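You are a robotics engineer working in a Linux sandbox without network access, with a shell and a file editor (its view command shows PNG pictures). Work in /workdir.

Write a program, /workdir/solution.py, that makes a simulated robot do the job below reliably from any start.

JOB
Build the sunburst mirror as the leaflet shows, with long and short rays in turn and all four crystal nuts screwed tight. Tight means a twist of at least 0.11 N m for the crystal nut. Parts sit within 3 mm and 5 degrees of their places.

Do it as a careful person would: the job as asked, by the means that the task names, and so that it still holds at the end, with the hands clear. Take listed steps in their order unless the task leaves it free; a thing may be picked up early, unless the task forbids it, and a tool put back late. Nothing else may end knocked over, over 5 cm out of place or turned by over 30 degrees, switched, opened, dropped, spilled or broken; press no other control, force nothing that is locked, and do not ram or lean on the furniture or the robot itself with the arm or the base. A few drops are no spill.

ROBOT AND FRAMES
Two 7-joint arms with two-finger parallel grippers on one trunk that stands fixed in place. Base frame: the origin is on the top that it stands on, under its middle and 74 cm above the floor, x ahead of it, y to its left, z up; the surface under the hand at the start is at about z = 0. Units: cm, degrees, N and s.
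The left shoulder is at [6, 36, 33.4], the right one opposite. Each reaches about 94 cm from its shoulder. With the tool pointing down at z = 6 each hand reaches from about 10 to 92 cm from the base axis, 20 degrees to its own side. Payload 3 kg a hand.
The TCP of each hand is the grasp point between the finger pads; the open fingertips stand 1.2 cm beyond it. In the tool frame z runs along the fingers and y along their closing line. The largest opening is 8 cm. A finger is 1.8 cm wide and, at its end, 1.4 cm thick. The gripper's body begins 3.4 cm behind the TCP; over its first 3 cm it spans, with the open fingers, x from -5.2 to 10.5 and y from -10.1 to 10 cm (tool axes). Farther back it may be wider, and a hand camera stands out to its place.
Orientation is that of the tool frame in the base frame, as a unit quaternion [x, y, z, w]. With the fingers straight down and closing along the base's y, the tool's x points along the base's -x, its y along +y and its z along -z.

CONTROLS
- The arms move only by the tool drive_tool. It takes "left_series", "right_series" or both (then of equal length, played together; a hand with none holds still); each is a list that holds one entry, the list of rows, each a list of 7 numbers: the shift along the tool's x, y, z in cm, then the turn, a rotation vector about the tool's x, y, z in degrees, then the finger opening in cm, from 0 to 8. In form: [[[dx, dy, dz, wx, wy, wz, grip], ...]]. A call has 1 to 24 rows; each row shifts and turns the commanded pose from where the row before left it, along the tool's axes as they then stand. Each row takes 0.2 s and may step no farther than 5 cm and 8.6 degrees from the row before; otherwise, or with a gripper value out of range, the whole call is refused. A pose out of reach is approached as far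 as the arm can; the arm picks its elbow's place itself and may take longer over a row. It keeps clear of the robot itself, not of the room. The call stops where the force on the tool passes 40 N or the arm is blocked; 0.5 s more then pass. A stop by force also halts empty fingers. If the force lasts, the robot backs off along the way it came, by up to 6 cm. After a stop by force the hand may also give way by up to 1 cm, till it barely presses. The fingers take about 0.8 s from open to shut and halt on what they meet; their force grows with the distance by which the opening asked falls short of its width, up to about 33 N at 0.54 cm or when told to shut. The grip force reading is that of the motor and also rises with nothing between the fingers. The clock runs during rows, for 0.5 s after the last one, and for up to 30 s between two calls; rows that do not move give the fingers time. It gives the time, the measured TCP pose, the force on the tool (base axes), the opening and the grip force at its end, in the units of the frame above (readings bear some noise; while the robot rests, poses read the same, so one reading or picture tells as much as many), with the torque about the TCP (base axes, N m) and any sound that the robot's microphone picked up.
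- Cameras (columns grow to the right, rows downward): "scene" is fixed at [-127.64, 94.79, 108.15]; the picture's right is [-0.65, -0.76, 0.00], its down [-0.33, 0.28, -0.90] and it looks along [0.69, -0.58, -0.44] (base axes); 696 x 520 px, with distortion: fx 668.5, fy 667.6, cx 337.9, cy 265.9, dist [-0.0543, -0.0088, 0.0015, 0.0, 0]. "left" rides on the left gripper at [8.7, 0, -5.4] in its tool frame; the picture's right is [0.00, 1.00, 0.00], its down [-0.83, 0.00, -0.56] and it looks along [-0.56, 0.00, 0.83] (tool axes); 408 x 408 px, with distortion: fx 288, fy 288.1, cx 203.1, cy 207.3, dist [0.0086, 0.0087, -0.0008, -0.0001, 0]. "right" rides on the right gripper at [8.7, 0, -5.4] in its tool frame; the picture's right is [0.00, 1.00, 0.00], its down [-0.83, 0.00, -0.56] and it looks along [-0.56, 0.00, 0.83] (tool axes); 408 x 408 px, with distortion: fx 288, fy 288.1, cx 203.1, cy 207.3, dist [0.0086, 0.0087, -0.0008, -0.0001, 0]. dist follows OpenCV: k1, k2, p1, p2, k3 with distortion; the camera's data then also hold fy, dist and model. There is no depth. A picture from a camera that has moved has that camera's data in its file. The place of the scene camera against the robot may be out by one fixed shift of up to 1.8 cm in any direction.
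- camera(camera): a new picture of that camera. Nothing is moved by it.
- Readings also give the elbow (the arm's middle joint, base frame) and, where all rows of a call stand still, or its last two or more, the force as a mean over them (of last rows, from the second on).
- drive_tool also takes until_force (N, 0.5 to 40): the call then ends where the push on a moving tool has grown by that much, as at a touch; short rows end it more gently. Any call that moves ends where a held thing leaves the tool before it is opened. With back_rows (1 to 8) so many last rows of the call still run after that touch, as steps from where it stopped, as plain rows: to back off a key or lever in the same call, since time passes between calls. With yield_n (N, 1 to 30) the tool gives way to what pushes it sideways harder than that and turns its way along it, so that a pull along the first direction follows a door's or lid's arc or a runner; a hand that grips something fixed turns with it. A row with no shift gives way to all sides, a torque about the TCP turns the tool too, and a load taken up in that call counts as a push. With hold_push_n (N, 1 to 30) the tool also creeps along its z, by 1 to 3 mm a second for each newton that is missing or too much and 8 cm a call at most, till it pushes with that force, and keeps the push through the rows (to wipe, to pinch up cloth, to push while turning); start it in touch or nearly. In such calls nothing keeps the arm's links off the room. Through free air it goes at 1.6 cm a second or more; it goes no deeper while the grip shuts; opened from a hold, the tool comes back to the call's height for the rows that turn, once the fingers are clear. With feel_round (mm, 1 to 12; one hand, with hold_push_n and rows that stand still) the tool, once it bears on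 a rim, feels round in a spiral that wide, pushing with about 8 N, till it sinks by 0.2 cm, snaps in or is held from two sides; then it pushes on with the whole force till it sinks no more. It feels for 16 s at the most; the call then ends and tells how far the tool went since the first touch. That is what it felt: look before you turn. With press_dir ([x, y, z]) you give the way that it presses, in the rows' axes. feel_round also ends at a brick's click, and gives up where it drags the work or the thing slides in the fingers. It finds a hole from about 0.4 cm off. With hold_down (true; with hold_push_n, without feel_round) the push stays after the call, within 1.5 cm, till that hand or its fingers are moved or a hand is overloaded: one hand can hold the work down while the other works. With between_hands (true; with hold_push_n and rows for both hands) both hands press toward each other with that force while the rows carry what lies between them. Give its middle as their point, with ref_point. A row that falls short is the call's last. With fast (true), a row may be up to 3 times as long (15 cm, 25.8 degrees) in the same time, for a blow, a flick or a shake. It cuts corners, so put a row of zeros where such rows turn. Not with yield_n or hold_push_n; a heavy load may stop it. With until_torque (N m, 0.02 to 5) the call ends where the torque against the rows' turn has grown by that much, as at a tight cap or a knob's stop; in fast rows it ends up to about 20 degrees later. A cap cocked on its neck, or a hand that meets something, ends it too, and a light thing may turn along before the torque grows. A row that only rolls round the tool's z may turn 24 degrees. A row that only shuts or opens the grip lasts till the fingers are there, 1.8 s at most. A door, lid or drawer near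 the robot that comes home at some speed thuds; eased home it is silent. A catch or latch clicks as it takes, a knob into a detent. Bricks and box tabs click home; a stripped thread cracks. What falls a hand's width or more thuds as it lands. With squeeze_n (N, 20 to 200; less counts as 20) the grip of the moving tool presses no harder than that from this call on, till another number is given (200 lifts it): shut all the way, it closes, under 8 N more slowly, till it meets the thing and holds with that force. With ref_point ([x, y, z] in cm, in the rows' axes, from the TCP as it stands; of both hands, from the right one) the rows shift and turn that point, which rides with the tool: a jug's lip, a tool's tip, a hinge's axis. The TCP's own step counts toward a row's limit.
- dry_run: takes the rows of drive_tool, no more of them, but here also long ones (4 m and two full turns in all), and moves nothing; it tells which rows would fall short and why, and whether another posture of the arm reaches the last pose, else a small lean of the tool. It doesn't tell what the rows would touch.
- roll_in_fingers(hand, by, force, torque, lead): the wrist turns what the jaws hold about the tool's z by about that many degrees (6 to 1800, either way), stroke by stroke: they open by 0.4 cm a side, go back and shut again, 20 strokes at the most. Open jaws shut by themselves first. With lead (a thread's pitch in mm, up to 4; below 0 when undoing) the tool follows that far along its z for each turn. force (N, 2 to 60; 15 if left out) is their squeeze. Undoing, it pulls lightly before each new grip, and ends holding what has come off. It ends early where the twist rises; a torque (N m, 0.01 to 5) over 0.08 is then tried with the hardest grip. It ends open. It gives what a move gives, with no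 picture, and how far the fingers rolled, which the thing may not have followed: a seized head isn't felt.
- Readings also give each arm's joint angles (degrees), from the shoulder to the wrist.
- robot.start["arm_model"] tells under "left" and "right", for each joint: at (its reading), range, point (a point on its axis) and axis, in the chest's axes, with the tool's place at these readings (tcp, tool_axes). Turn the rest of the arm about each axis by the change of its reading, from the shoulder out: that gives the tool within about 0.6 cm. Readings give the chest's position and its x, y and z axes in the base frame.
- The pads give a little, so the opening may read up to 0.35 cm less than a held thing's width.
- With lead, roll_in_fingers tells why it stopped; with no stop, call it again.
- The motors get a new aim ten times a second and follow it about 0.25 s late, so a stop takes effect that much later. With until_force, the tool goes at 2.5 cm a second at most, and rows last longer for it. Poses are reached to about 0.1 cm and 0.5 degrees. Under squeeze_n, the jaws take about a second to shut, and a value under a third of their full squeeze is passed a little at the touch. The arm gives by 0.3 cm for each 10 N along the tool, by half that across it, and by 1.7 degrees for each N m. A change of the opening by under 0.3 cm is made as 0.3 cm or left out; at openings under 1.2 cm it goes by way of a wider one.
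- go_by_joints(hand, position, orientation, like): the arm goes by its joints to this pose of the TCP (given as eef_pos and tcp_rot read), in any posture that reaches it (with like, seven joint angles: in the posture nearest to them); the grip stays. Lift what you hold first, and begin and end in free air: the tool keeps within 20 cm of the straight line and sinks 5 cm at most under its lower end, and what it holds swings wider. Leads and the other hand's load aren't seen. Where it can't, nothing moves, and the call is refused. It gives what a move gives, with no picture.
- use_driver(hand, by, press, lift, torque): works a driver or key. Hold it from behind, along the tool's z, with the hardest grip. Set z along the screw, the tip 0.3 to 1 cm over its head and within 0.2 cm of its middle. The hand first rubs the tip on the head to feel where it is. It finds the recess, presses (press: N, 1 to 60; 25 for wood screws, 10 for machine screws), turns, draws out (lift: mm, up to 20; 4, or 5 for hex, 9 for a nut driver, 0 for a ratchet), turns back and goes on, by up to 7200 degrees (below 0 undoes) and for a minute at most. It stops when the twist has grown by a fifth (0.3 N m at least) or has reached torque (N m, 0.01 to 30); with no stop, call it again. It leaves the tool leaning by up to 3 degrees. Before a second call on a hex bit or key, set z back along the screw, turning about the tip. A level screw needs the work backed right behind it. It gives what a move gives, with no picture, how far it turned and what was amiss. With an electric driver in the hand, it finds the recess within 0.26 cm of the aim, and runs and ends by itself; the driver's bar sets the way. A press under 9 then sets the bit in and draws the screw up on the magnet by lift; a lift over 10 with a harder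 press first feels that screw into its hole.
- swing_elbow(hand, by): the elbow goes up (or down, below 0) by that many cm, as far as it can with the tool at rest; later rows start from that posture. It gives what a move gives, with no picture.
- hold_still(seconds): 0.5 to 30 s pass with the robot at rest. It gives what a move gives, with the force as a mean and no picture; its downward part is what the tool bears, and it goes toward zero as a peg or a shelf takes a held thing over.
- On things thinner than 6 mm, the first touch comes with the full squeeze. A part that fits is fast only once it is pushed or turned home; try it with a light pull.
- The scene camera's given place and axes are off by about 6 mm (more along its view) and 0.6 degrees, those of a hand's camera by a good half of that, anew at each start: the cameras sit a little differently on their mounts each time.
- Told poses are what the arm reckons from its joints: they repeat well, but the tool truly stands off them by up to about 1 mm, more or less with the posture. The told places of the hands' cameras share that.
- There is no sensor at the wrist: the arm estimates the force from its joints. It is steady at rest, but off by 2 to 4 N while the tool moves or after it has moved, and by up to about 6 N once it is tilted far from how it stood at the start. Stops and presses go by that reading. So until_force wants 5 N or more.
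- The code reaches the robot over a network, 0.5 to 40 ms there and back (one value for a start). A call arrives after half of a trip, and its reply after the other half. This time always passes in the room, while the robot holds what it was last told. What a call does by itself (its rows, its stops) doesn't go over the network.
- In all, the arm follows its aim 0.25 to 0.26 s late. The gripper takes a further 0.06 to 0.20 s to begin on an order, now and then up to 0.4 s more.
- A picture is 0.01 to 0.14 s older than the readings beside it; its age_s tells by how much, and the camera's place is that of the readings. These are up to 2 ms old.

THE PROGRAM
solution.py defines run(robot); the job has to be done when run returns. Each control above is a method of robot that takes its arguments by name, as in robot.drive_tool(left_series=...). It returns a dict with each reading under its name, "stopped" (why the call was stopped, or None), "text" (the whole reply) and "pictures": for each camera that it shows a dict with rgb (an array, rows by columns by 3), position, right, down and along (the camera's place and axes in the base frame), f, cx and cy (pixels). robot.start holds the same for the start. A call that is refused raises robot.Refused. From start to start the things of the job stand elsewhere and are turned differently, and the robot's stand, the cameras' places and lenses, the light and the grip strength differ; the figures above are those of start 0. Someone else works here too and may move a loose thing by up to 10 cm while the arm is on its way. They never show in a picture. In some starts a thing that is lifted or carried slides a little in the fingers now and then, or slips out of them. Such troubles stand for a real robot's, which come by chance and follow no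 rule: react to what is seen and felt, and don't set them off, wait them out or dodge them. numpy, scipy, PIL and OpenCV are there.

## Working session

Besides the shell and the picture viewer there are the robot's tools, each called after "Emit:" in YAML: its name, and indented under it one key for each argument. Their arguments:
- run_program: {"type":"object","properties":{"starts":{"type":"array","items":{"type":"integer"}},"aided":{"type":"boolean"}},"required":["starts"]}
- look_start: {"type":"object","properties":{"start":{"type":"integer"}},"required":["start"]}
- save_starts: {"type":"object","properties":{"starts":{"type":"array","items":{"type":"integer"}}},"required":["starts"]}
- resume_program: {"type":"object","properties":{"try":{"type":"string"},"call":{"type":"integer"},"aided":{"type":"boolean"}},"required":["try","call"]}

Start 0 reads:
time: 0.0
left_eef_pos: [53.07, -7.69, 33.92]
left_tcp_rot: [0.0, 1.0, 0.0, 0.0]
left_force: [0.0, 0.0, 0.0]
left_wrist_torque: [0.0, 0.0, 0.0]
left_width: 8.0
left_finger_force: 0.0
left_joint angles: [33.6, 16.4, 10.5, 95.9, -3.2, 67.9, 44.9]
left_elbow: [19.09, 25.49, 61.41]
right_eef_pos: [6.87, -77.99, 28.85]
right_tcp_rot: [0.0, 1.0, 0.0, 0.0]
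right_force: [0.0, 0.0, 0.0]
right_wrist_torque: [0.0, 0.0, 0.0]
right_width: 8.0
right_finger_force: 0.0
right_joint angles: [-87.0, -19.0, -1.8, 145.9, -0.7, 53.1, -88.2]
right_elbow: [5.59, -33.48, 66.01]
chest position: [0.01, -0.02, 33.41]
chest axes: [[1.0, 0.0, 0.0], [0.0, 1.0, 0.0], [0.0, 0.0, 1.0]]
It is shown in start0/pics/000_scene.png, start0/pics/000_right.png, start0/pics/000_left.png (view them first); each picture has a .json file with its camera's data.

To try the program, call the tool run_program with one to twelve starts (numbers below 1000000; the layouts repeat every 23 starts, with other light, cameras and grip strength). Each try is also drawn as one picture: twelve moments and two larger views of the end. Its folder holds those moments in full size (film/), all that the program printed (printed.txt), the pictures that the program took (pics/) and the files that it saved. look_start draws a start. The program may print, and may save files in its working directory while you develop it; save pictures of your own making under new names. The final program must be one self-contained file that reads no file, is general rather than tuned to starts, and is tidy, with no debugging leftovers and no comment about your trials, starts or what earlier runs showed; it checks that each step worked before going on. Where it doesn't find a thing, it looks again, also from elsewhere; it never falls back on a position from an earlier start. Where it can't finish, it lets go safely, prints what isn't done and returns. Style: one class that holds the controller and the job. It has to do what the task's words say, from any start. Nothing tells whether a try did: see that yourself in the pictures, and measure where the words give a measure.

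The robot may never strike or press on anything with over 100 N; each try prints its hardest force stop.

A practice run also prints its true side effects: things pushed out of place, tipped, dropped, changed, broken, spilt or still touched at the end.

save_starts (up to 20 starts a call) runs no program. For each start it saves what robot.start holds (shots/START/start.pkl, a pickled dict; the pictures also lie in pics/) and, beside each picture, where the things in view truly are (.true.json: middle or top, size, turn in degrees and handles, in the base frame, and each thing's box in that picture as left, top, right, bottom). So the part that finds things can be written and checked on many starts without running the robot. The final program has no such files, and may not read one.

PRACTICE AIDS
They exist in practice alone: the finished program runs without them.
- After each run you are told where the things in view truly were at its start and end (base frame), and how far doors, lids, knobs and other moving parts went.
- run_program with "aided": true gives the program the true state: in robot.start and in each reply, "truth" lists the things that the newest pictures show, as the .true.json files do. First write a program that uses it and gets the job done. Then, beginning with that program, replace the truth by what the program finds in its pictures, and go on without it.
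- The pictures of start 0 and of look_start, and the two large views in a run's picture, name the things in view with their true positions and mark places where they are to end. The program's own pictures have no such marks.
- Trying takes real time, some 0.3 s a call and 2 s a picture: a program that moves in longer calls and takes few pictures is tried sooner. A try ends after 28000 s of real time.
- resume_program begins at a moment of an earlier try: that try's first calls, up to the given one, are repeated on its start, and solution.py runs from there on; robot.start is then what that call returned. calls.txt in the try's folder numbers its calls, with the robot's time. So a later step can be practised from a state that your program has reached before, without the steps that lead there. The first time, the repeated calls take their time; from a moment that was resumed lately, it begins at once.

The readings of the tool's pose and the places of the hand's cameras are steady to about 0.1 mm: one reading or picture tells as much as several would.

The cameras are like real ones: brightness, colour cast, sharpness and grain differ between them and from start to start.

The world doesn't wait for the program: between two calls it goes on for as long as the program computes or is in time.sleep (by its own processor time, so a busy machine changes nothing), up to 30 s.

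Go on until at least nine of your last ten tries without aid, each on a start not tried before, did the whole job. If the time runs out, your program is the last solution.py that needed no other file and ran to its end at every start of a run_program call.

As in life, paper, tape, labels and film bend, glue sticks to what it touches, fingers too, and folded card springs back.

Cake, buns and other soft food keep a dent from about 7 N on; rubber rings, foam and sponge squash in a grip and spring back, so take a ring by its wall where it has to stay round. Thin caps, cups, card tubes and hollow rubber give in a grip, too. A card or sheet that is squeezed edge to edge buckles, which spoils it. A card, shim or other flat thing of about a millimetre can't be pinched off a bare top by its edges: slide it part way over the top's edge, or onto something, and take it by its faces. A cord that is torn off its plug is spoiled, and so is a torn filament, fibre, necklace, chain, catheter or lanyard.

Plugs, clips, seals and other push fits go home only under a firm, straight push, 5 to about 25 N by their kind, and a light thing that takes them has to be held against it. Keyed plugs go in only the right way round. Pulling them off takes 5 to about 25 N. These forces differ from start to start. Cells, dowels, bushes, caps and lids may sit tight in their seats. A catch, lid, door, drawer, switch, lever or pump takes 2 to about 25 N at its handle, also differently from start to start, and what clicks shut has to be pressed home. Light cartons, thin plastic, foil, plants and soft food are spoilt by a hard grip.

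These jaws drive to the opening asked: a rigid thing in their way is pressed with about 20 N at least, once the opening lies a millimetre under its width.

```bash
cd /workdir; ls -laR . | head -60; cat start0/pics/*.json; nproc; python3 -c "import cv2, scipy, numpy; print(cv2.__version__, scipy.__version__, numpy.__version__)"
```

```text
.:
total 16
drwxr-xr-x  4 agent agent 4096 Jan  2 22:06 .
drwxr-xr-x 22 root  root  4096 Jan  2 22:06 ..
drwxr-xr-x  2 agent agent 4096 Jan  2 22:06 pics
drwxr-xr-x  3 agent agent 4096 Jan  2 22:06 start0

./pics:
total 8
drwxr-xr-x 2 agent agent 4096 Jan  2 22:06 .
drwxr-xr-x 4 agent agent 4096 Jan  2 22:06 ..

./start0:
total 12
drwxr-xr-x 3 agent agent 4096 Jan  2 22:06 .
drwxr-xr-x 4 agent agent 4096 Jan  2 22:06 ..
drwxr-xr-x 2 agent agent 4096 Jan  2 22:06 pics

./start0/pics:
total 920
drwxr-xr-x 2 agent agent   4096 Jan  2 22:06 .
drwxr-xr-x 3 agent agent   4096 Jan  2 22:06 ..
-rw-r--r-- 1 agent agent    270 Jan  1  1970 000_left.json
-rw-r--r-- 1 agent agent 187731 Jan  1  1970 000_left.png
-rw-r--r-- 1 agent agent    273 Jan  1  1970 000_right.json
-rw-r--r-- 1 agent agent 248908 Jan  1  1970 000_right.png
-rw-r--r-- 1 agent agent    275 Jan  1  1970 000_scene.json
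-rw-r--r-- 1 agent agent 482476 Jan  1  1970 000_scene.png
{"position": [44.32, -7.67, 39.38], "right": [0.0002, 1.0, -0.0008], "down": [0.827, 0.0002, 0.5622], "along": [0.5622, -0.0007, -0.827], "f": 288.0, "cx": 203.1, "cy": 207.3, "fy": 288.1, "dist": [0.0086, 0.0087, -0.0008, -0.0001, 0], "model": "radial", "age_s": 0.027}{"position": [-1.76, -77.99, 34.28], "right": [0.0005, 1.0, -0.0017], "down": [0.8273, 0.0006, 0.5617], "along": [0.5617, -0.0018, -0.8273], "f": 288.0, "cx": 203.1, "cy": 207.3, "fy": 288.1, "dist": [0.0086, 0.0087, -0.0008, -0.0001, 0], "model": "radial", "age_s": 0.019}{"position": [-127.64, 94.79, 108.15], "right": [-0.6454, -0.7639, 0.0], "down": [-0.3343, 0.2825, -0.8991], "along": [0.6868, -0.5803, -0.4377], "f": 668.5, "cx": 337.9, "cy": 265.9, "fy": 667.6, "dist": [-0.0543, -0.0088, 0.0015, 0.0, 0], "model": "radial", "age_s": 0.096}2
4.12.0 1.16.1 2.3.5
```

View /workdir/start0/pics/000_scene.png

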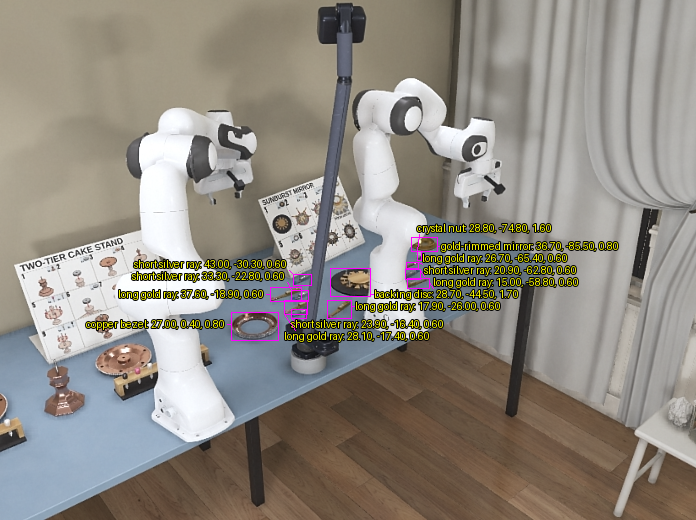

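View /workdir/start0/pics/000_left.png

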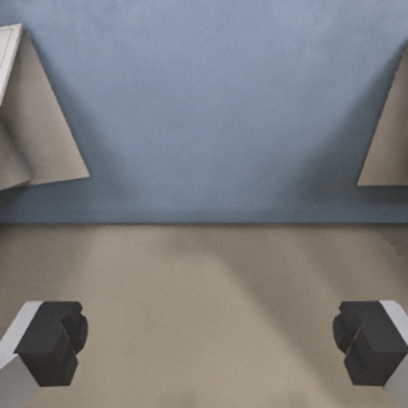

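View /workdir/start0/pics/000_right.png

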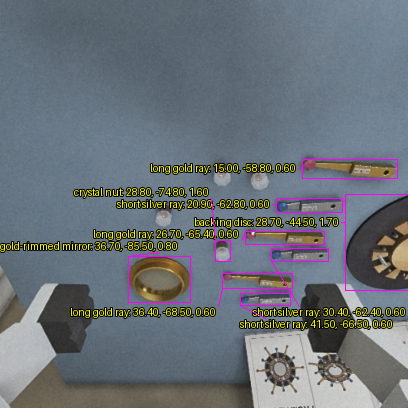

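Emit:
save_starts:
  starts: [0,1,2,3,4,5,6,7,8,9,10,11]

```text
shots/0: start.pkl, pics/000_scene.true.json, pics/000_right.true.json, pics/000_left.true.json
shots/1: start.pkl, pics/000_scene.true.json, pics/000_right.true.json, pics/000_left.true.json
shots/2: start.pkl, pics/000_scene.true.json, pics/000_right.true.json, pics/000_left.true.json
shots/3: start.pkl, pics/000_scene.true.json, pics/000_right.true.json, pics/000_left.true.json
shots/4: start.pkl, pics/000_scene.true.json, pics/000_right.true.json, pics/000_left.true.json
shots/5: start.pkl, pics/000_scene.true.json, pics/000_right.true.json, pics/000_left.true.json
shots/6: start.pkl, pics/000_scene.true.json, pics/000_right.true.json, pics/000_left.true.json
shots/7: start.pkl, pics/000_scene.true.json, pics/000_right.true.json, pics/000_left.true.json
shots/8: start.pkl, pics/000_scene.true.json, pics/000_right.true.json, pics/000_left.true.json
shots/9: start.pkl, pics/000_scene.true.json, pics/000_right.true.json, pics/000_left.true.json
shots/10: start.pkl, pics/000_scene.true.json, pics/000_right.true.json, pics/000_left.true.json
shots/11: start.pkl, pics/000_scene.true.json, pics/000_right.true.json, pics/000_left.true.json
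```

Emit:
save_starts:
  starts: [12,13,14,15,16,17,18,19,20,21,22]

```text
shots/12: start.pkl, pics/000_scene.true.json, pics/000_right.true.json, pics/000_left.true.json
shots/13: start.pkl, pics/000_scene.true.json, pics/000_right.true.json, pics/000_left.true.json
shots/14: start.pkl, pics/000_scene.true.json, pics/000_right.true.json, pics/000_left.true.json
shots/15: start.pkl, pics/000_scene.true.json, pics/000_right.true.json, pics/000_left.true.json
shots/16: start.pkl, pics/000_scene.true.json, pics/000_right.true.json, pics/000_left.true.json
shots/17: start.pkl, pics/000_scene.true.json, pics/000_right.true.json, pics/000_left.true.json
shots/18: start.pkl, pics/000_scene.true.json, pics/000_right.true.json, pics/000_left.true.json
shots/19: start.pkl, pics/000_scene.true.json, pics/000_right.true.json, pics/000_left.true.json
shots/20: start.pkl, pics/000_scene.true.json, pics/000_right.true.json, pics/000_left.true.json
shots/21: start.pkl, pics/000_scene.true.json, pics/000_right.true.json, pics/000_left.true.json
shots/22: start.pkl, pics/000_scene.true.json, pics/000_right.true.json, pics/000_left.true.json
```

```bash
cd /workdir; ls shots/0 shots/0/pics; cat shots/0/pics/000_scene.true.json; echo; cat shots/0/pics/000_right.true.json; python3 -c "
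import pickle
d=pickle.load(open('shots/0/start.pkl','rb'))
for k,v in d.items():
    if k=='pictures':
        for c,p in v.items(): print(c,{a:(b if a!='rgb' else b.shape) for a,b in p.items()})
    else: print(k,repr(v))
"
```

```text
shots/0:
pics
start.pkl

shots/0/pics:
000_left.json
000_left.png
000_left.true.json
000_right.json
000_right.png
000_right.true.json
000_scene.json
000_scene.png
000_scene.true.json
{"time_s": 0.0, "things": [{"name": "backing disc", "centre": [28.7, -44.5, 1.7], "size": [20.4, 20.4, 3.4], "yaw": -92.0, "tilt": 0, "foot_top_z": [0.0, 3.4], "box": [330, 268, 370, 296]}, {"name": "long gold ray", "centre": [17.9, -26.0, 0.6], "size": [11.8, 1.5, 1.2], "yaw": 106.0, "tilt": 0, "foot_top_z": [0.0, 1.2], "box": [327, 300, 351, 318]}, {"name": "short silver ray", "centre": [23.9, -16.4, 0.6], "size": [8.8, 1.5, 1.2], "yaw": 81.0, "tilt": 0, "foot_top_z": [0.0, 1.2], "box": [291, 309, 306, 318]}, {"name": "long gold ray", "centre": [28.1, -17.4, 0.6], "size": [11.8, 1.5, 1.2], "yaw": 94.0, "tilt": 0, "foot_top_z": [0.0, 1.2], "box": [284, 300, 307, 314]}, {"name": "short silver ray", "centre": [33.3, -22.8, 0.6], "size": [8.8, 1.5, 1.2], "yaw": 91.0, "tilt": 0, "foot_top_z": [0.0, 1.2], "box": [291, 290, 308, 301]}, {"name": "long gold ray", "centre": [37.6, -18.9, 0.6], "size": [11.8, 1.5, 1.2], "yaw": 88.0, "tilt": 0, "foot_top_z": [0.0, 1.2], "box": [270, 287, 301, 301]}, {"name": "short silver ray", "centre": [43.0, -30.3, 0.6], "size": [8.8, 1.5, 1.2], "yaw": 97.0, "tilt": 0, "foot_top_z": [0.0, 1.2], "box": [293, 274, 311, 285]}, {"name": "long gold ray", "centre": [15.0, -58.8, 0.6], "size": [11.8, 1.5, 1.2], "yaw": -95.0, "tilt": 0, "foot_top_z": [0.0, 1.2], "box": [407, 278, 429, 288]}, {"name": "short silver ray", "centre": [20.9, -62.8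, 0.6], "size": [8.8, 1.5, 1.2], "yaw": -85.0, "tilt": 0, "foot_top_z": [0.0, 1.2], "box": [405, 269, 420, 279]}, {"name": "long gold ray", "centre": [26.7, -65.4, 0.6], "size": [11.8, 1.5, 1.2], "yaw": -93.0, "tilt": 0, "foot_top_z": [0.0, 1.2], "box": [406, 262, 418, 268]}, {"name": "short silver ray", "centre": [30.4, -62.4, 0.6], "size": [8.8, 1.5, 1.2], "yaw": -86.0, "tilt": 0, "foot_top_z": [0.0, 1.2]}, {"name": "long gold ray", "centre": [36.4, -68.5, 0.6], "size": [11.8, 1.5, 1.2], "yaw": -97.0, "tilt": 0, "foot_top_z": [0.0, 1.2]}, {"name": "short silver ray", "centre": [41.5, -66.5, 0.6], "size": [8.8, 1.5, 1.2], "yaw": -84.0, "tilt": 0, "foot_top_z": [0.0, 1.2]}, {"name": "gold-rimmed mirror", "centre": [36.7, -85.5, 0.8], "size": [10.7, 10.7, 1.6], "yaw": -112.0, "tilt": 0, "foot_top_z": [0.0, 1.6], "box": [411, 237, 437, 251]}, {"name": "copper bezel", "centre": [27.0, 0.4, 0.8], "size": [14.4, 14.4, 1.6], "yaw": -57.0, "tilt": 0, "foot_top_z": [0.0, 1.6], "box": [231, 312, 278, 340]}, {"name": "crystal nut", "centre": [28.8, -74.8, 1.6], "size": [2.2, 2.2, 3.1], "yaw": -54.0, "tilt": 0, "foot_top_z": [0.0, 3.1], "box": [417, 251, 421, 260]}]}
{"time_s": 0.0, "things": [{"name": "backing disc", "centre": [28.7, -44.5, 1.7], "size": [20.4, 20.4, 3.4], "yaw": -92.0, "tilt": 0, "foot_top_z": [0.0, 3.4], "box": [345, 194, 411, 290]}, {"name": "long gold ray", "centre": [17.9, -26.0, 0.6], "size": [11.8, 1.5, 1.2], "yaw": 106.0, "tilt": 0, "foot_top_z": [0.0, 1.2]}, {"name": "short silver ray", "centre": [23.9, -16.4, 0.6], "size": [8.8, 1.5, 1.2], "yaw": 81.0, "tilt": 0, "foot_top_z": [0.0, 1.2]}, {"name": "long gold ray", "centre": [28.1, -17.4, 0.6], "size": [11.8, 1.5, 1.2], "yaw": 94.0, "tilt": 0, "foot_top_z": [0.0, 1.2]}, {"name": "short silver ray", "centre":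 [33.3, -22.8, 0.6], "size": [8.8, 1.5, 1.2], "yaw": 91.0, "tilt": 0, "foot_top_z": [0.0, 1.2]}, {"name": "long gold ray", "centre": [37.6, -18.9, 0.6], "size": [11.8, 1.5, 1.2], "yaw": 88.0, "tilt": 0, "foot_top_z": [0.0, 1.2]}, {"name": "short silver ray", "centre": [43.0, -30.3, 0.6], "size": [8.8, 1.5, 1.2], "yaw": 97.0, "tilt": 0, "foot_top_z": [0.0, 1.2]}, {"name": "long gold ray", "centre": [15.0, -58.8, 0.6], "size": [11.8, 1.5, 1.2], "yaw": -95.0, "tilt": 0, "foot_top_z": [0.0, 1.2], "box": [302, 159, 397, 178]}, {"name": "short silver ray", "centre": [20.9, -62.8, 0.6], "size": [8.8, 1.5, 1.2], "yaw": -85.0, "tilt": 0, "foot_top_z": [0.0, 1.2], "box": [276, 198, 342, 212]}, {"name": "long gold ray", "centre": [26.7, -65.4, 0.6], "size": [11.8, 1.5, 1.2], "yaw": -93.0, "tilt": 0, "foot_top_z": [0.0, 1.2], "box": [245, 231, 324, 244]}, {"name": "short silver ray", "centre": [30.4, -62.4, 0.6], "size": [8.8, 1.5, 1.2], "yaw": -86.0, "tilt": 0, "foot_top_z": [0.0, 1.2], "box": [271, 248, 328, 261]}, {"name": "long gold ray", "centre": [36.4, -68.5, 0.6], "size": [11.8, 1.5, 1.2], "yaw": -97.0, "tilt": 0, "foot_top_z": [0.0, 1.2], "box": [222, 273, 292, 288]}, {"name": "short silver ray", "centre": [41.5, -66.5, 0.6], "size": [8.8, 1.5, 1.2], "yaw": -84.0, "tilt": 0, "foot_top_z": [0.0, 1.2], "box": [240, 293, 290, 305]}, {"name": "gold-rimmed mirror", "centre": [36.7, -85.5, 0.8], "size": [10.7, 10.7, 1.6], "yaw": -112.0, "tilt": 0, "foot_top_z": [0.0, 1.6], "box": [128, 256, 190, 302]}, {"name": "copper bezel", "centre": [27.0, 0.4, 0.8], "size": [14.4, 14.4, 1.6], "yaw": -57.0, "tilt": 0, "foot_top_z": [0.0, 1.6]}, {"name": "crystal nut", "centre": [28.8, -74.8, 1.6], "size": [2.2, 2.2, 3.1], "yaw": -54.0, "tilt": 0, "foot_top_z": [0.0, 3.1], "box": [215, 240, 230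, 261]}]}stopped None
text 'time: 0.0\nleft_eef_pos: [53.07, -7.69, 33.92]\nleft_tcp_rot: [0.0, 1.0, 0.0, 0.0]\nleft_force: [0.0, 0.0, 0.0]\nleft_wrist_torque: [0.0, 0.0, 0.0]\nleft_width: 8.0\nleft_finger_force: 0.0\nleft_joint angles: [33.6, 16.4, 10.5, 95.9, -3.2, 67.9, 44.9]\nleft_elbow: [19.09, 25.49, 61.41]\nright_eef_pos: [6.87, -77.99, 28.85]\nright_tcp_rot: [0.0, 1.0, 0.0, 0.0]\nright_force: [0.0, 0.0, 0.0]\nright_wrist_torque: [0.0, 0.0, 0.0]\nright_width: 8.0\nright_finger_force: 0.0\nright_joint angles: [-87.0, -19.0, -1.8, 145.9, -0.7, 53.1, -88.2]\nright_elbow: [5.59, -33.48, 66.01]\nchest position: [0.01, -0.02, 33.41]\nchest axes: [[1.0, 0.0, 0.0], [0.0, 1.0, 0.0], [0.0, 0.0, 1.0]]'
time 0.0
left_eef_pos [53.07, -7.69, 33.92]
left_tcp_rot [0.0, 1.0, 0.0, 0.0]
left_force [0.0, 0.0, 0.0]
left_wrist_torque [0.0, 0.0, 0.0]
left_width 8.0
left_finger_force 0.0
left_joint angles [33.6, 16.4, 10.5, 95.9, -3.2, 67.9, 44.9]
left_elbow [19.09, 25.49, 61.41]
right_eef_pos [6.87, -77.99, 28.85]
right_tcp_rot [0.0, 1.0, 0.0, 0.0]
right_force [0.0, 0.0, 0.0]
right_wrist_torque [0.0, 0.0, 0.0]
right_width 8.0
right_finger_force 0.0
right_joint angles [-87.0, -19.0, -1.8, 145.9, -0.7, 53.1, -88.2]
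right_elbow [5.59, -33.48, 66.01]
chest position [0.01, -0.02, 33.41]
chest axes [[1.0, 0.0, 0.0], [0.0, 1.0, 0.0], [0.0, 0.0, 1.0]]
scene {'position': array([-127.64,   94.79,  108.15]), 'right': array([-0.6454, -0.7639,  0.    ]), 'down': array([-0.3343,  0.2825, -0.8991]), 'along': array([ 0.6868, -0.5803, -0.4377]), 'f': 668.5, 'cx': 337.9, 'cy': 265.9, 'fy': 667.6, 'dist': array([-0.0543, -0.0088,  0.0015,  0.    ,  0.    ]), 'model': 'radial', 'age_s': 0.096, 'rgb': (520, 696, 3)}
right {'position': array([ -1.76, -77.99,  34.28]), 'right': array([ 5.0e-04,  1.0e+00, -1.7e-03]), 'down': array([8.273e-01, 6.000e-04, 5.617e-01]), 'along': array([ 0.5617, -0.0018, -0.8273]), 'f': 288.0, 'cx': 203.1, 'cy': 207.3, 'fy': 288.1, 'dist': array([ 0.0086,  0.0087, -0.0008, -0.0001,  0.    ]), 'model': 'radial', 'age_s': 0.019, 'rgb': (408, 408, 3)}
left {'position': array([44.32, -7.67, 39.38]), 'right': array([ 2.e-04,  1.e+00, -8.e-04]), 'down': array([8.270e-01, 2.000e-04, 5.622e-01]), 'along': array([ 5.622e-01, -7.000e-04, -8.270e-01]), 'f': 288.0, 'cx': 203.1, 'cy': 207.3, 'fy': 288.1, 'dist': array([ 0.0086,  0.0087, -0.0008, -0.0001,  0.    ]), 'model': 'radial', 'age_s': 0.027, 'rgb': (408, 408, 3)}
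arm_model {'left': {'at': [33.6, 16.44, 10.51, 95.92, -3.23, 67.93, 44.92], 'range': [[-164.0, 164.0], [-99.0, 99.0], [-164.0, 164.0], [6.0, 174.0], [-164.0, 164.0], [-33.0, 179.0], [-209.0, 119.0]], 'point': [[6.0, 36.0, 0.0], [6.0, 36.0, 0.0], [13.45, 31.05, 30.31], [19.1, 25.49, 28.02], [46.82, -1.48, 21.22], [46.82, -1.48, 21.22], [53.06, -7.69, 10.52]], 'axis': [[0.0, 0.0, -1.0], [0.5535, 0.8329, 0.0], [-0.2358, 0.1567, -0.9591], [0.6899, 0.7221, -0.0516], [-0.6565, 0.6541, 0.3757], [0.706, 0.7083, 0.0006], [-0.0004, -0.0004, 1.0]], 'slides': [False, False, False, False, False, False, False], 'tcp': [53.07, -7.69, 0.52], 'tool_axes': [[-1.0, -0.0002, -0.0004], [-0.0002, 1.0, 0.0004], [0.0004, 0.0004, -1.0]]}, 'right': {'at': [-87.03, -19.01, -1.75, 145.85, -0.71, 53.12, -88.25], 'range': [[-164.0, 164.0], [-99.0, 99.0], [-164.0, 164.0], [6.0, 174.0], [-164.0, 164.0], [-33.0, 179.0], [-209.0, 119.0]], 'point': [[6.0, -36.0, 0.0], [6.0, -36.0, 0.0], [5.47, -25.72, 29.88], [5.62, -33.52, 32.57], [6.6, -69.18, 16.14], [6.6, -69.18, 16.14], [6.87, -77.98, 5.44]], 'axis': [[0.0, 0.0, 1.0], [0.9987, 0.0519, 0.0], [-0.0169, 0.3253, 0.9455], [0.9997, 0.0229, 0.01], [0.0243, -0.7998, -0.5998], [0.9995, 0.0304, 0.0], [0.0, -0.0004, -1.0]], 'slides': [False, False, False, False, False, False, False], 'tcp': [6.87, -77.99, -4.56], 'tool_axes': [[-1.0, 0.0002, 0.0], [0.0002, 1.0, -0.0004], [0.0, -0.0004, -1.0]]}}
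```

```bash
cd /workdir; cat > mont.py <<'E'
import sys
from PIL import Image
def mont(files,out,cols,scale=1.0,crop=None):
    ims=[Image.open(f).convert('RGB') if isinstance(f,str) else Image.fromarray(f) for f in files]
    if crop: ims=[i.crop(crop) for i in ims]
    w=int(max(i.width for i in ims)*scale);h=int(max(i.height for i in ims)*scale)
    rows=(len(ims)+cols-1)//cols
    M=Image.new('RGB',(w*cols,h*rows))
    for k,i in enumerate(ims):
        M.paste(i.resize((int(i.width*scale),int(i.height*scale)),Image.LANCZOS),(k%cols*w,k//cols*h))
    M.save(out)
if __name__=='__main__':
    mont(sys.argv[4:],sys.argv[1],int(sys.argv[2]),float(sys.argv[3]))
E
mkdir -p v; python3 mont.py v/a.png 3 0.9 $(for i in 0 1 2 3 4 5 6 7 8; do echo shots/$i/pics/000_scene.png; done)
python3 mont.py v/b.png 4 1 $(for i in 0 1 2 3 4 5 6 7; do echo shots/$i/pics/000_right.png shots/$i/pics/000_left.png; done)
python3 - <<'E'
import json,pickle
for s in range(23):
    d=pickle.load(open(f'shots/{s}/start.pkl','rb'))
    th={}
    for c in ['scene','left','right']:
        for t in json.load(open(f'shots/{s}/pics/000_{c}.true.json'))['things']:
            th[(t['name'],tuple(t['centre']))]=t
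    print(s,d['left_eef_pos'],d['right_eef_pos'],d['left_tcp_rot'],d['right_tcp_rot'],d['chest position'],d['pictures']['scene']['position'])
    for k,t in th.items(): print('    ',t['name'],t['centre'],t['size'],t['yaw'], {a:b for a,b in t.items() if a not in ('name','centre','size','yaw','box','foot_top_z','tilt')})
    if s>4: break
E
```

```text
0 [53.07, -7.69, 33.92] [6.87, -77.99, 28.85] [0.0, 1.0, 0.0, 0.0] [0.0, 1.0, 0.0, 0.0] [0.01, -0.02, 33.41] [-127.64   94.79  108.15]
     backing disc [28.7, -44.5, 1.7] [20.4, 20.4, 3.4] -92.0 {}
     long gold ray [17.9, -26.0, 0.6] [11.8, 1.5, 1.2] 106.0 {}
     short silver ray [23.9, -16.4, 0.6] [8.8, 1.5, 1.2] 81.0 {}
     long gold ray [28.1, -17.4, 0.6] [11.8, 1.5, 1.2] 94.0 {}
     short silver ray [33.3, -22.8, 0.6] [8.8, 1.5, 1.2] 91.0 {}
     long gold ray [37.6, -18.9, 0.6] [11.8, 1.5, 1.2] 88.0 {}
     short silver ray [43.0, -30.3, 0.6] [8.8, 1.5, 1.2] 97.0 {}
     long gold ray [15.0, -58.8, 0.6] [11.8, 1.5, 1.2] -95.0 {}
     short silver ray [20.9, -62.8, 0.6] [8.8, 1.5, 1.2] -85.0 {}
     long gold ray [26.7, -65.4, 0.6] [11.8, 1.5, 1.2] -93.0 {}
     short silver ray [30.4, -62.4, 0.6] [8.8, 1.5, 1.2] -86.0 {}
     long gold ray [36.4, -68.5, 0.6] [11.8, 1.5, 1.2] -97.0 {}
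     short silver ray [41.5, -66.5, 0.6] [8.8, 1.5, 1.2] -84.0 {}
     gold-rimmed mirror [36.7, -85.5, 0.8] [10.7, 10.7, 1.6] -112.0 {}
     copper bezel [27.0, 0.4, 0.8] [14.4, 14.4, 1.6] -57.0 {}
     crystal nut [28.8, -74.8, 1.6] [2.2, 2.2, 3.1] -54.0 {}
1 [60.69, -10.31, 27.83] [38.4, -50.77, 34.41] [0.0, 1.0, 0.0, 0.0] [0.0, 1.0, 0.0, 0.0] [-0.0, -0.01, 33.41] [ -7.13 -84.93  90.56]
     backing disc [25.9, -29.7, 1.7] [20.4, 20.4, 3.4] -63.0 {}
     long gold ray [27.8, -8.6, 0.6] [11.8, 1.5, 1.2] 92.0 {}
     short silver ray [31.6, -8.2, 0.6] [8.8, 1.5, 1.2] 91.0 {}
     long gold ray [36.6, -7.0, 0.6] [11.8, 1.5, 1.2] 99.0 {}
     short silver ray [41.6, -9.5, 0.6] [8.8, 1.5, 1.2] 89.0 {}
     long gold ray [12.9, -59.6, 0.6] [11.8, 1.5, 1.2] -94.0 {}
     short silver ray [23.3, -51.6, 0.6] [8.8, 1.5, 1.2] -92.0 {}
     long gold ray [28.1, -60.5, 0.6] [11.8, 1.5, 1.2] -99.0 {}
     short silver ray [32.6, -53.7, 0.6] [8.8, 1.5, 1.2] -90.0 {}
     long gold ray [36.3, -61.5, 0.6] [11.8, 1.5, 1.2] -95.0 {}
     short silver ray [41.8, -58.9, 0.6] [8.8, 1.5, 1.2] -83.0 {}
     gold-rimmed mirror [46.6, -73.9, 0.8] [10.7, 10.7, 1.6] -80.0 {}
     copper bezel [30.5, 13.7, 0.8] [14.4, 14.4, 1.6] -113.0 {}
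     crystal nut [19.0, -60.0, 1.6] [2.2, 2.2, 3.1] -122.0 {}
     crystal nut [26.8, -80.4, 1.6] [2.2, 2.2, 3.1] -91.0 {}
     crystal nut [36.6, -71.8, 1.6] [2.2, 2.2, 3.1] -70.0 {}
2 [48.5, -0.26, 30.06] [6.94, -77.91, 26.88] [0.0, 1.0, 0.0, 0.0] [-0.001, 1.0, 0.001, 0.0] [0.01, -0.01, 33.39] [-76.39  51.68  47.19]
     backing disc [26.1, -35.0, 1.7] [20.4, 20.4, 3.4] -121.0 {}
     long gold ray [27.2, -7.0, 0.6] [11.8, 1.5, 1.2] 97.0 {}
     short silver ray [32.1, -10.4, 0.6] [8.8, 1.5, 1.2] 95.0 {}
     long gold ray [36.4, -11.2, 0.6] [11.8, 1.5, 1.2] 98.0 {}
     short silver ray [49.4, -10.0, 0.6] [8.8, 1.5, 1.2] 79.0 {}
     long gold ray [8.0, -57.6, 0.6] [11.8, 1.5, 1.2] -111.0 {}
     short silver ray [22.5, -55.6, 0.6] [8.8, 1.5, 1.2] -83.0 {}
     long gold ray [26.9, -60.1, 0.6] [11.8, 1.5, 1.2] -90.0 {}
     short silver ray [30.9, -57.3, 0.6] [8.8, 1.5, 1.2] -79.0 {}
     long gold ray [37.2, -57.2, 0.6] [11.8, 1.5, 1.2] -94.0 {}
     short silver ray [41.2, -56.9, 0.6] [8.8, 1.5, 1.2] -90.0 {}
     gold-rimmed mirror [38.6, -73.1, 0.8] [10.7, 10.7, 1.6] -118.0 {}
     copper bezel [26.1, 12.4, 0.8] [14.4, 14.4, 1.6] -112.0 {}
     crystal nut [21.5, -71.0, 1.6] [2.2, 2.2, 3.1] -90.0 {}
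     crystal nut [9.0, -70.8, 1.6] [2.2, 2.2, 3.1] -66.0 {}
     crystal nut [14.6, -73.3, 1.6] [2.2, 2.2, 3.1] -82.0 {}
3 [51.21, -8.96, 33.64] [33.56, -45.89, 30.18] [0.0, 1.0, 0.0, -0.001] [0.0, 1.0, 0.0, 0.0] [0.01, -0.01, 33.4] [ -54.44 -123.82   86.53]
     backing disc [30.9, -39.6, 1.7] [20.4, 20.4, 3.4] -91.0 {}
     long gold ray [27.5, -18.7, 0.6] [11.8, 1.5, 1.2] 84.0 {}
     short silver ray [32.5, -16.0, 0.6] [8.8, 1.5, 1.2] 95.0 {}
     long gold ray [37.0, -19.3, 0.6] [11.8, 1.5, 1.2] 92.0 {}
     short silver ray [41.8, -19.2, 0.6] [8.8, 1.5, 1.2] 69.0 {}
     long gold ray [12.0, -68.8, 0.6] [11.8, 1.5, 1.2] -104.0 {}
     short silver ray [16.8, -68.6, 0.6] [8.8, 1.5, 1.2] -89.0 {}
     long gold ray [27.2, -60.1, 0.6] [11.8, 1.5, 1.2] -91.0 {}
     short silver ray [30.9, -57.0, 0.6] [8.8, 1.5, 1.2] -92.0 {}
     long gold ray [36.7, -64.2, 0.6] [11.8, 1.5, 1.2] -86.0 {}
     short silver ray [41.3, -63.4, 0.6] [8.8, 1.5, 1.2] -104.0 {}
     gold-rimmed mirror [43.0, -83.6, 0.8] [10.7, 10.7, 1.6] -76.0 {}
     copper bezel [30.9, -2.1, 0.8] [14.4, 14.4, 1.6] -85.0 {}
     crystal nut [11.5, -80.9, 1.6] [2.2, 2.2, 3.1] -94.0 {}
     crystal nut [14.0, -86.2, 1.6] [2.2, 2.2, 3.1] -52.0 {}
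     crystal nut [25.7, -77.6, 1.6] [2.2, 2.2, 3.1] -113.0 {}
4 [51.74, -0.83, 24.91] [32.17, -49.47, 27.98] [0.001, 1.0, -0.001, 0.001] [0.0, 1.0, -0.002, 0.001] [-0.01, 0.01, 33.41] [-3.58 21.46 90.68]
     backing disc [23.9, -34.9, 1.7] [20.4, 20.4, 3.4] -86.0 {}
     long gold ray [15.6, -13.8, 0.6] [11.8, 1.5, 1.2] 56.0 {}
     short silver ray [25.0, -17.6, 0.6] [8.8, 1.5, 1.2] 84.0 {}
     long gold ray [28.9, -9.1, 0.6] [11.8, 1.5, 1.2] 92.0 {}
     short silver ray [34.5, -16.9, 0.6] [8.8, 1.5, 1.2] 112.0 {}
     long gold ray [37.3, -4.9, 0.6] [11.8, 1.5, 1.2] 87.0 {}
     short silver ray [42.9, -11.7, 0.6] [8.8, 1.5, 1.2] 73.0 {}
     short silver ray [22.8, -57.1, 0.6] [8.8, 1.5, 1.2] -65.0 {}
     long gold ray [28.5, -60.5, 0.6] [11.8, 1.5, 1.2] -84.0 {}
     short silver ray [32.2, -56.9, 0.6] [8.8, 1.5, 1.2] -90.0 {}
     long gold ray [36.3, -58.3, 0.6] [11.8, 1.5, 1.2] -80.0 {}
     short silver ray [41.2, -56.9, 0.6] [8.8, 1.5, 1.2] -90.0 {}
     gold-rimmed mirror [36.2, -75.5, 0.8] [10.7, 10.7, 1.6] -82.0 {}
     copper bezel [21.6, 8.3, 0.8] [14.4, 14.4, 1.6] -80.0 {}
     crystal nut [22.5, -66.3, 1.6] [2.2, 2.2, 3.1] -122.0 {}
     crystal nut [26.1, -72.9, 1.6] [2.2, 2.2, 3.1] -95.0 {}
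5 [64.94, -5.63, 25.79] [34.76, -51.17, 24.33] [0.0, 1.0, 0.0, 0.0] [0.001, 1.0, 0.0, 0.0] [0.02, 0.01, 33.39] [-10.41  -5.03  87.3 ]
     backing disc [30.1, -30.3, 1.7] [20.4, 20.4, 3.4] -84.0 {}
     long gold ray [10.5, -17.4, 0.6] [11.8, 1.5, 1.2] 75.0 {}
     short silver ray [22.1, -10.1, 0.6] [8.8, 1.5, 1.2] 65.0 {}
     long gold ray [28.8, -8.0, 0.6] [11.8, 1.5, 1.2] 87.0 {}
     short silver ray [35.8, -8.1, 0.6] [8.8, 1.5, 1.2] 96.0 {}
     long gold ray [47.1, -11.9, 0.6] [11.8, 1.5, 1.2] 67.0 {}
     short silver ray [41.5, -5.7, 0.6] [8.8, 1.5, 1.2] 91.0 {}
     long gold ray [26.5, -51.9, 0.6] [11.8, 1.5, 1.2] -90.0 {}
     short silver ray [31.2, -54.2, 0.6] [8.8, 1.5, 1.2] -97.0 {}
     long gold ray [37.3, -57.8, 0.6] [11.8, 1.5, 1.2] -91.0 {}
     short silver ray [43.2, -50.4, 0.6] [8.8, 1.5, 1.2] -93.0 {}
     gold-rimmed mirror [36.4, -72.4, 0.8] [10.7, 10.7, 1.6] -98.0 {}
     copper bezel [23.5, 9.0, 0.8] [14.4, 14.4, 1.6] -97.0 {}
     crystal nut [19.1, -81.0, 1.6] [2.2, 2.2, 3.1] -60.0 {}
     crystal nut [26.9, -67.7, 1.6] [2.2, 2.2, 3.1] -61.0 {}
     sunburst leaflet [57.7, -46.3, 13.3] [42.0, 19.3, 26.5] -83.0 {}
```

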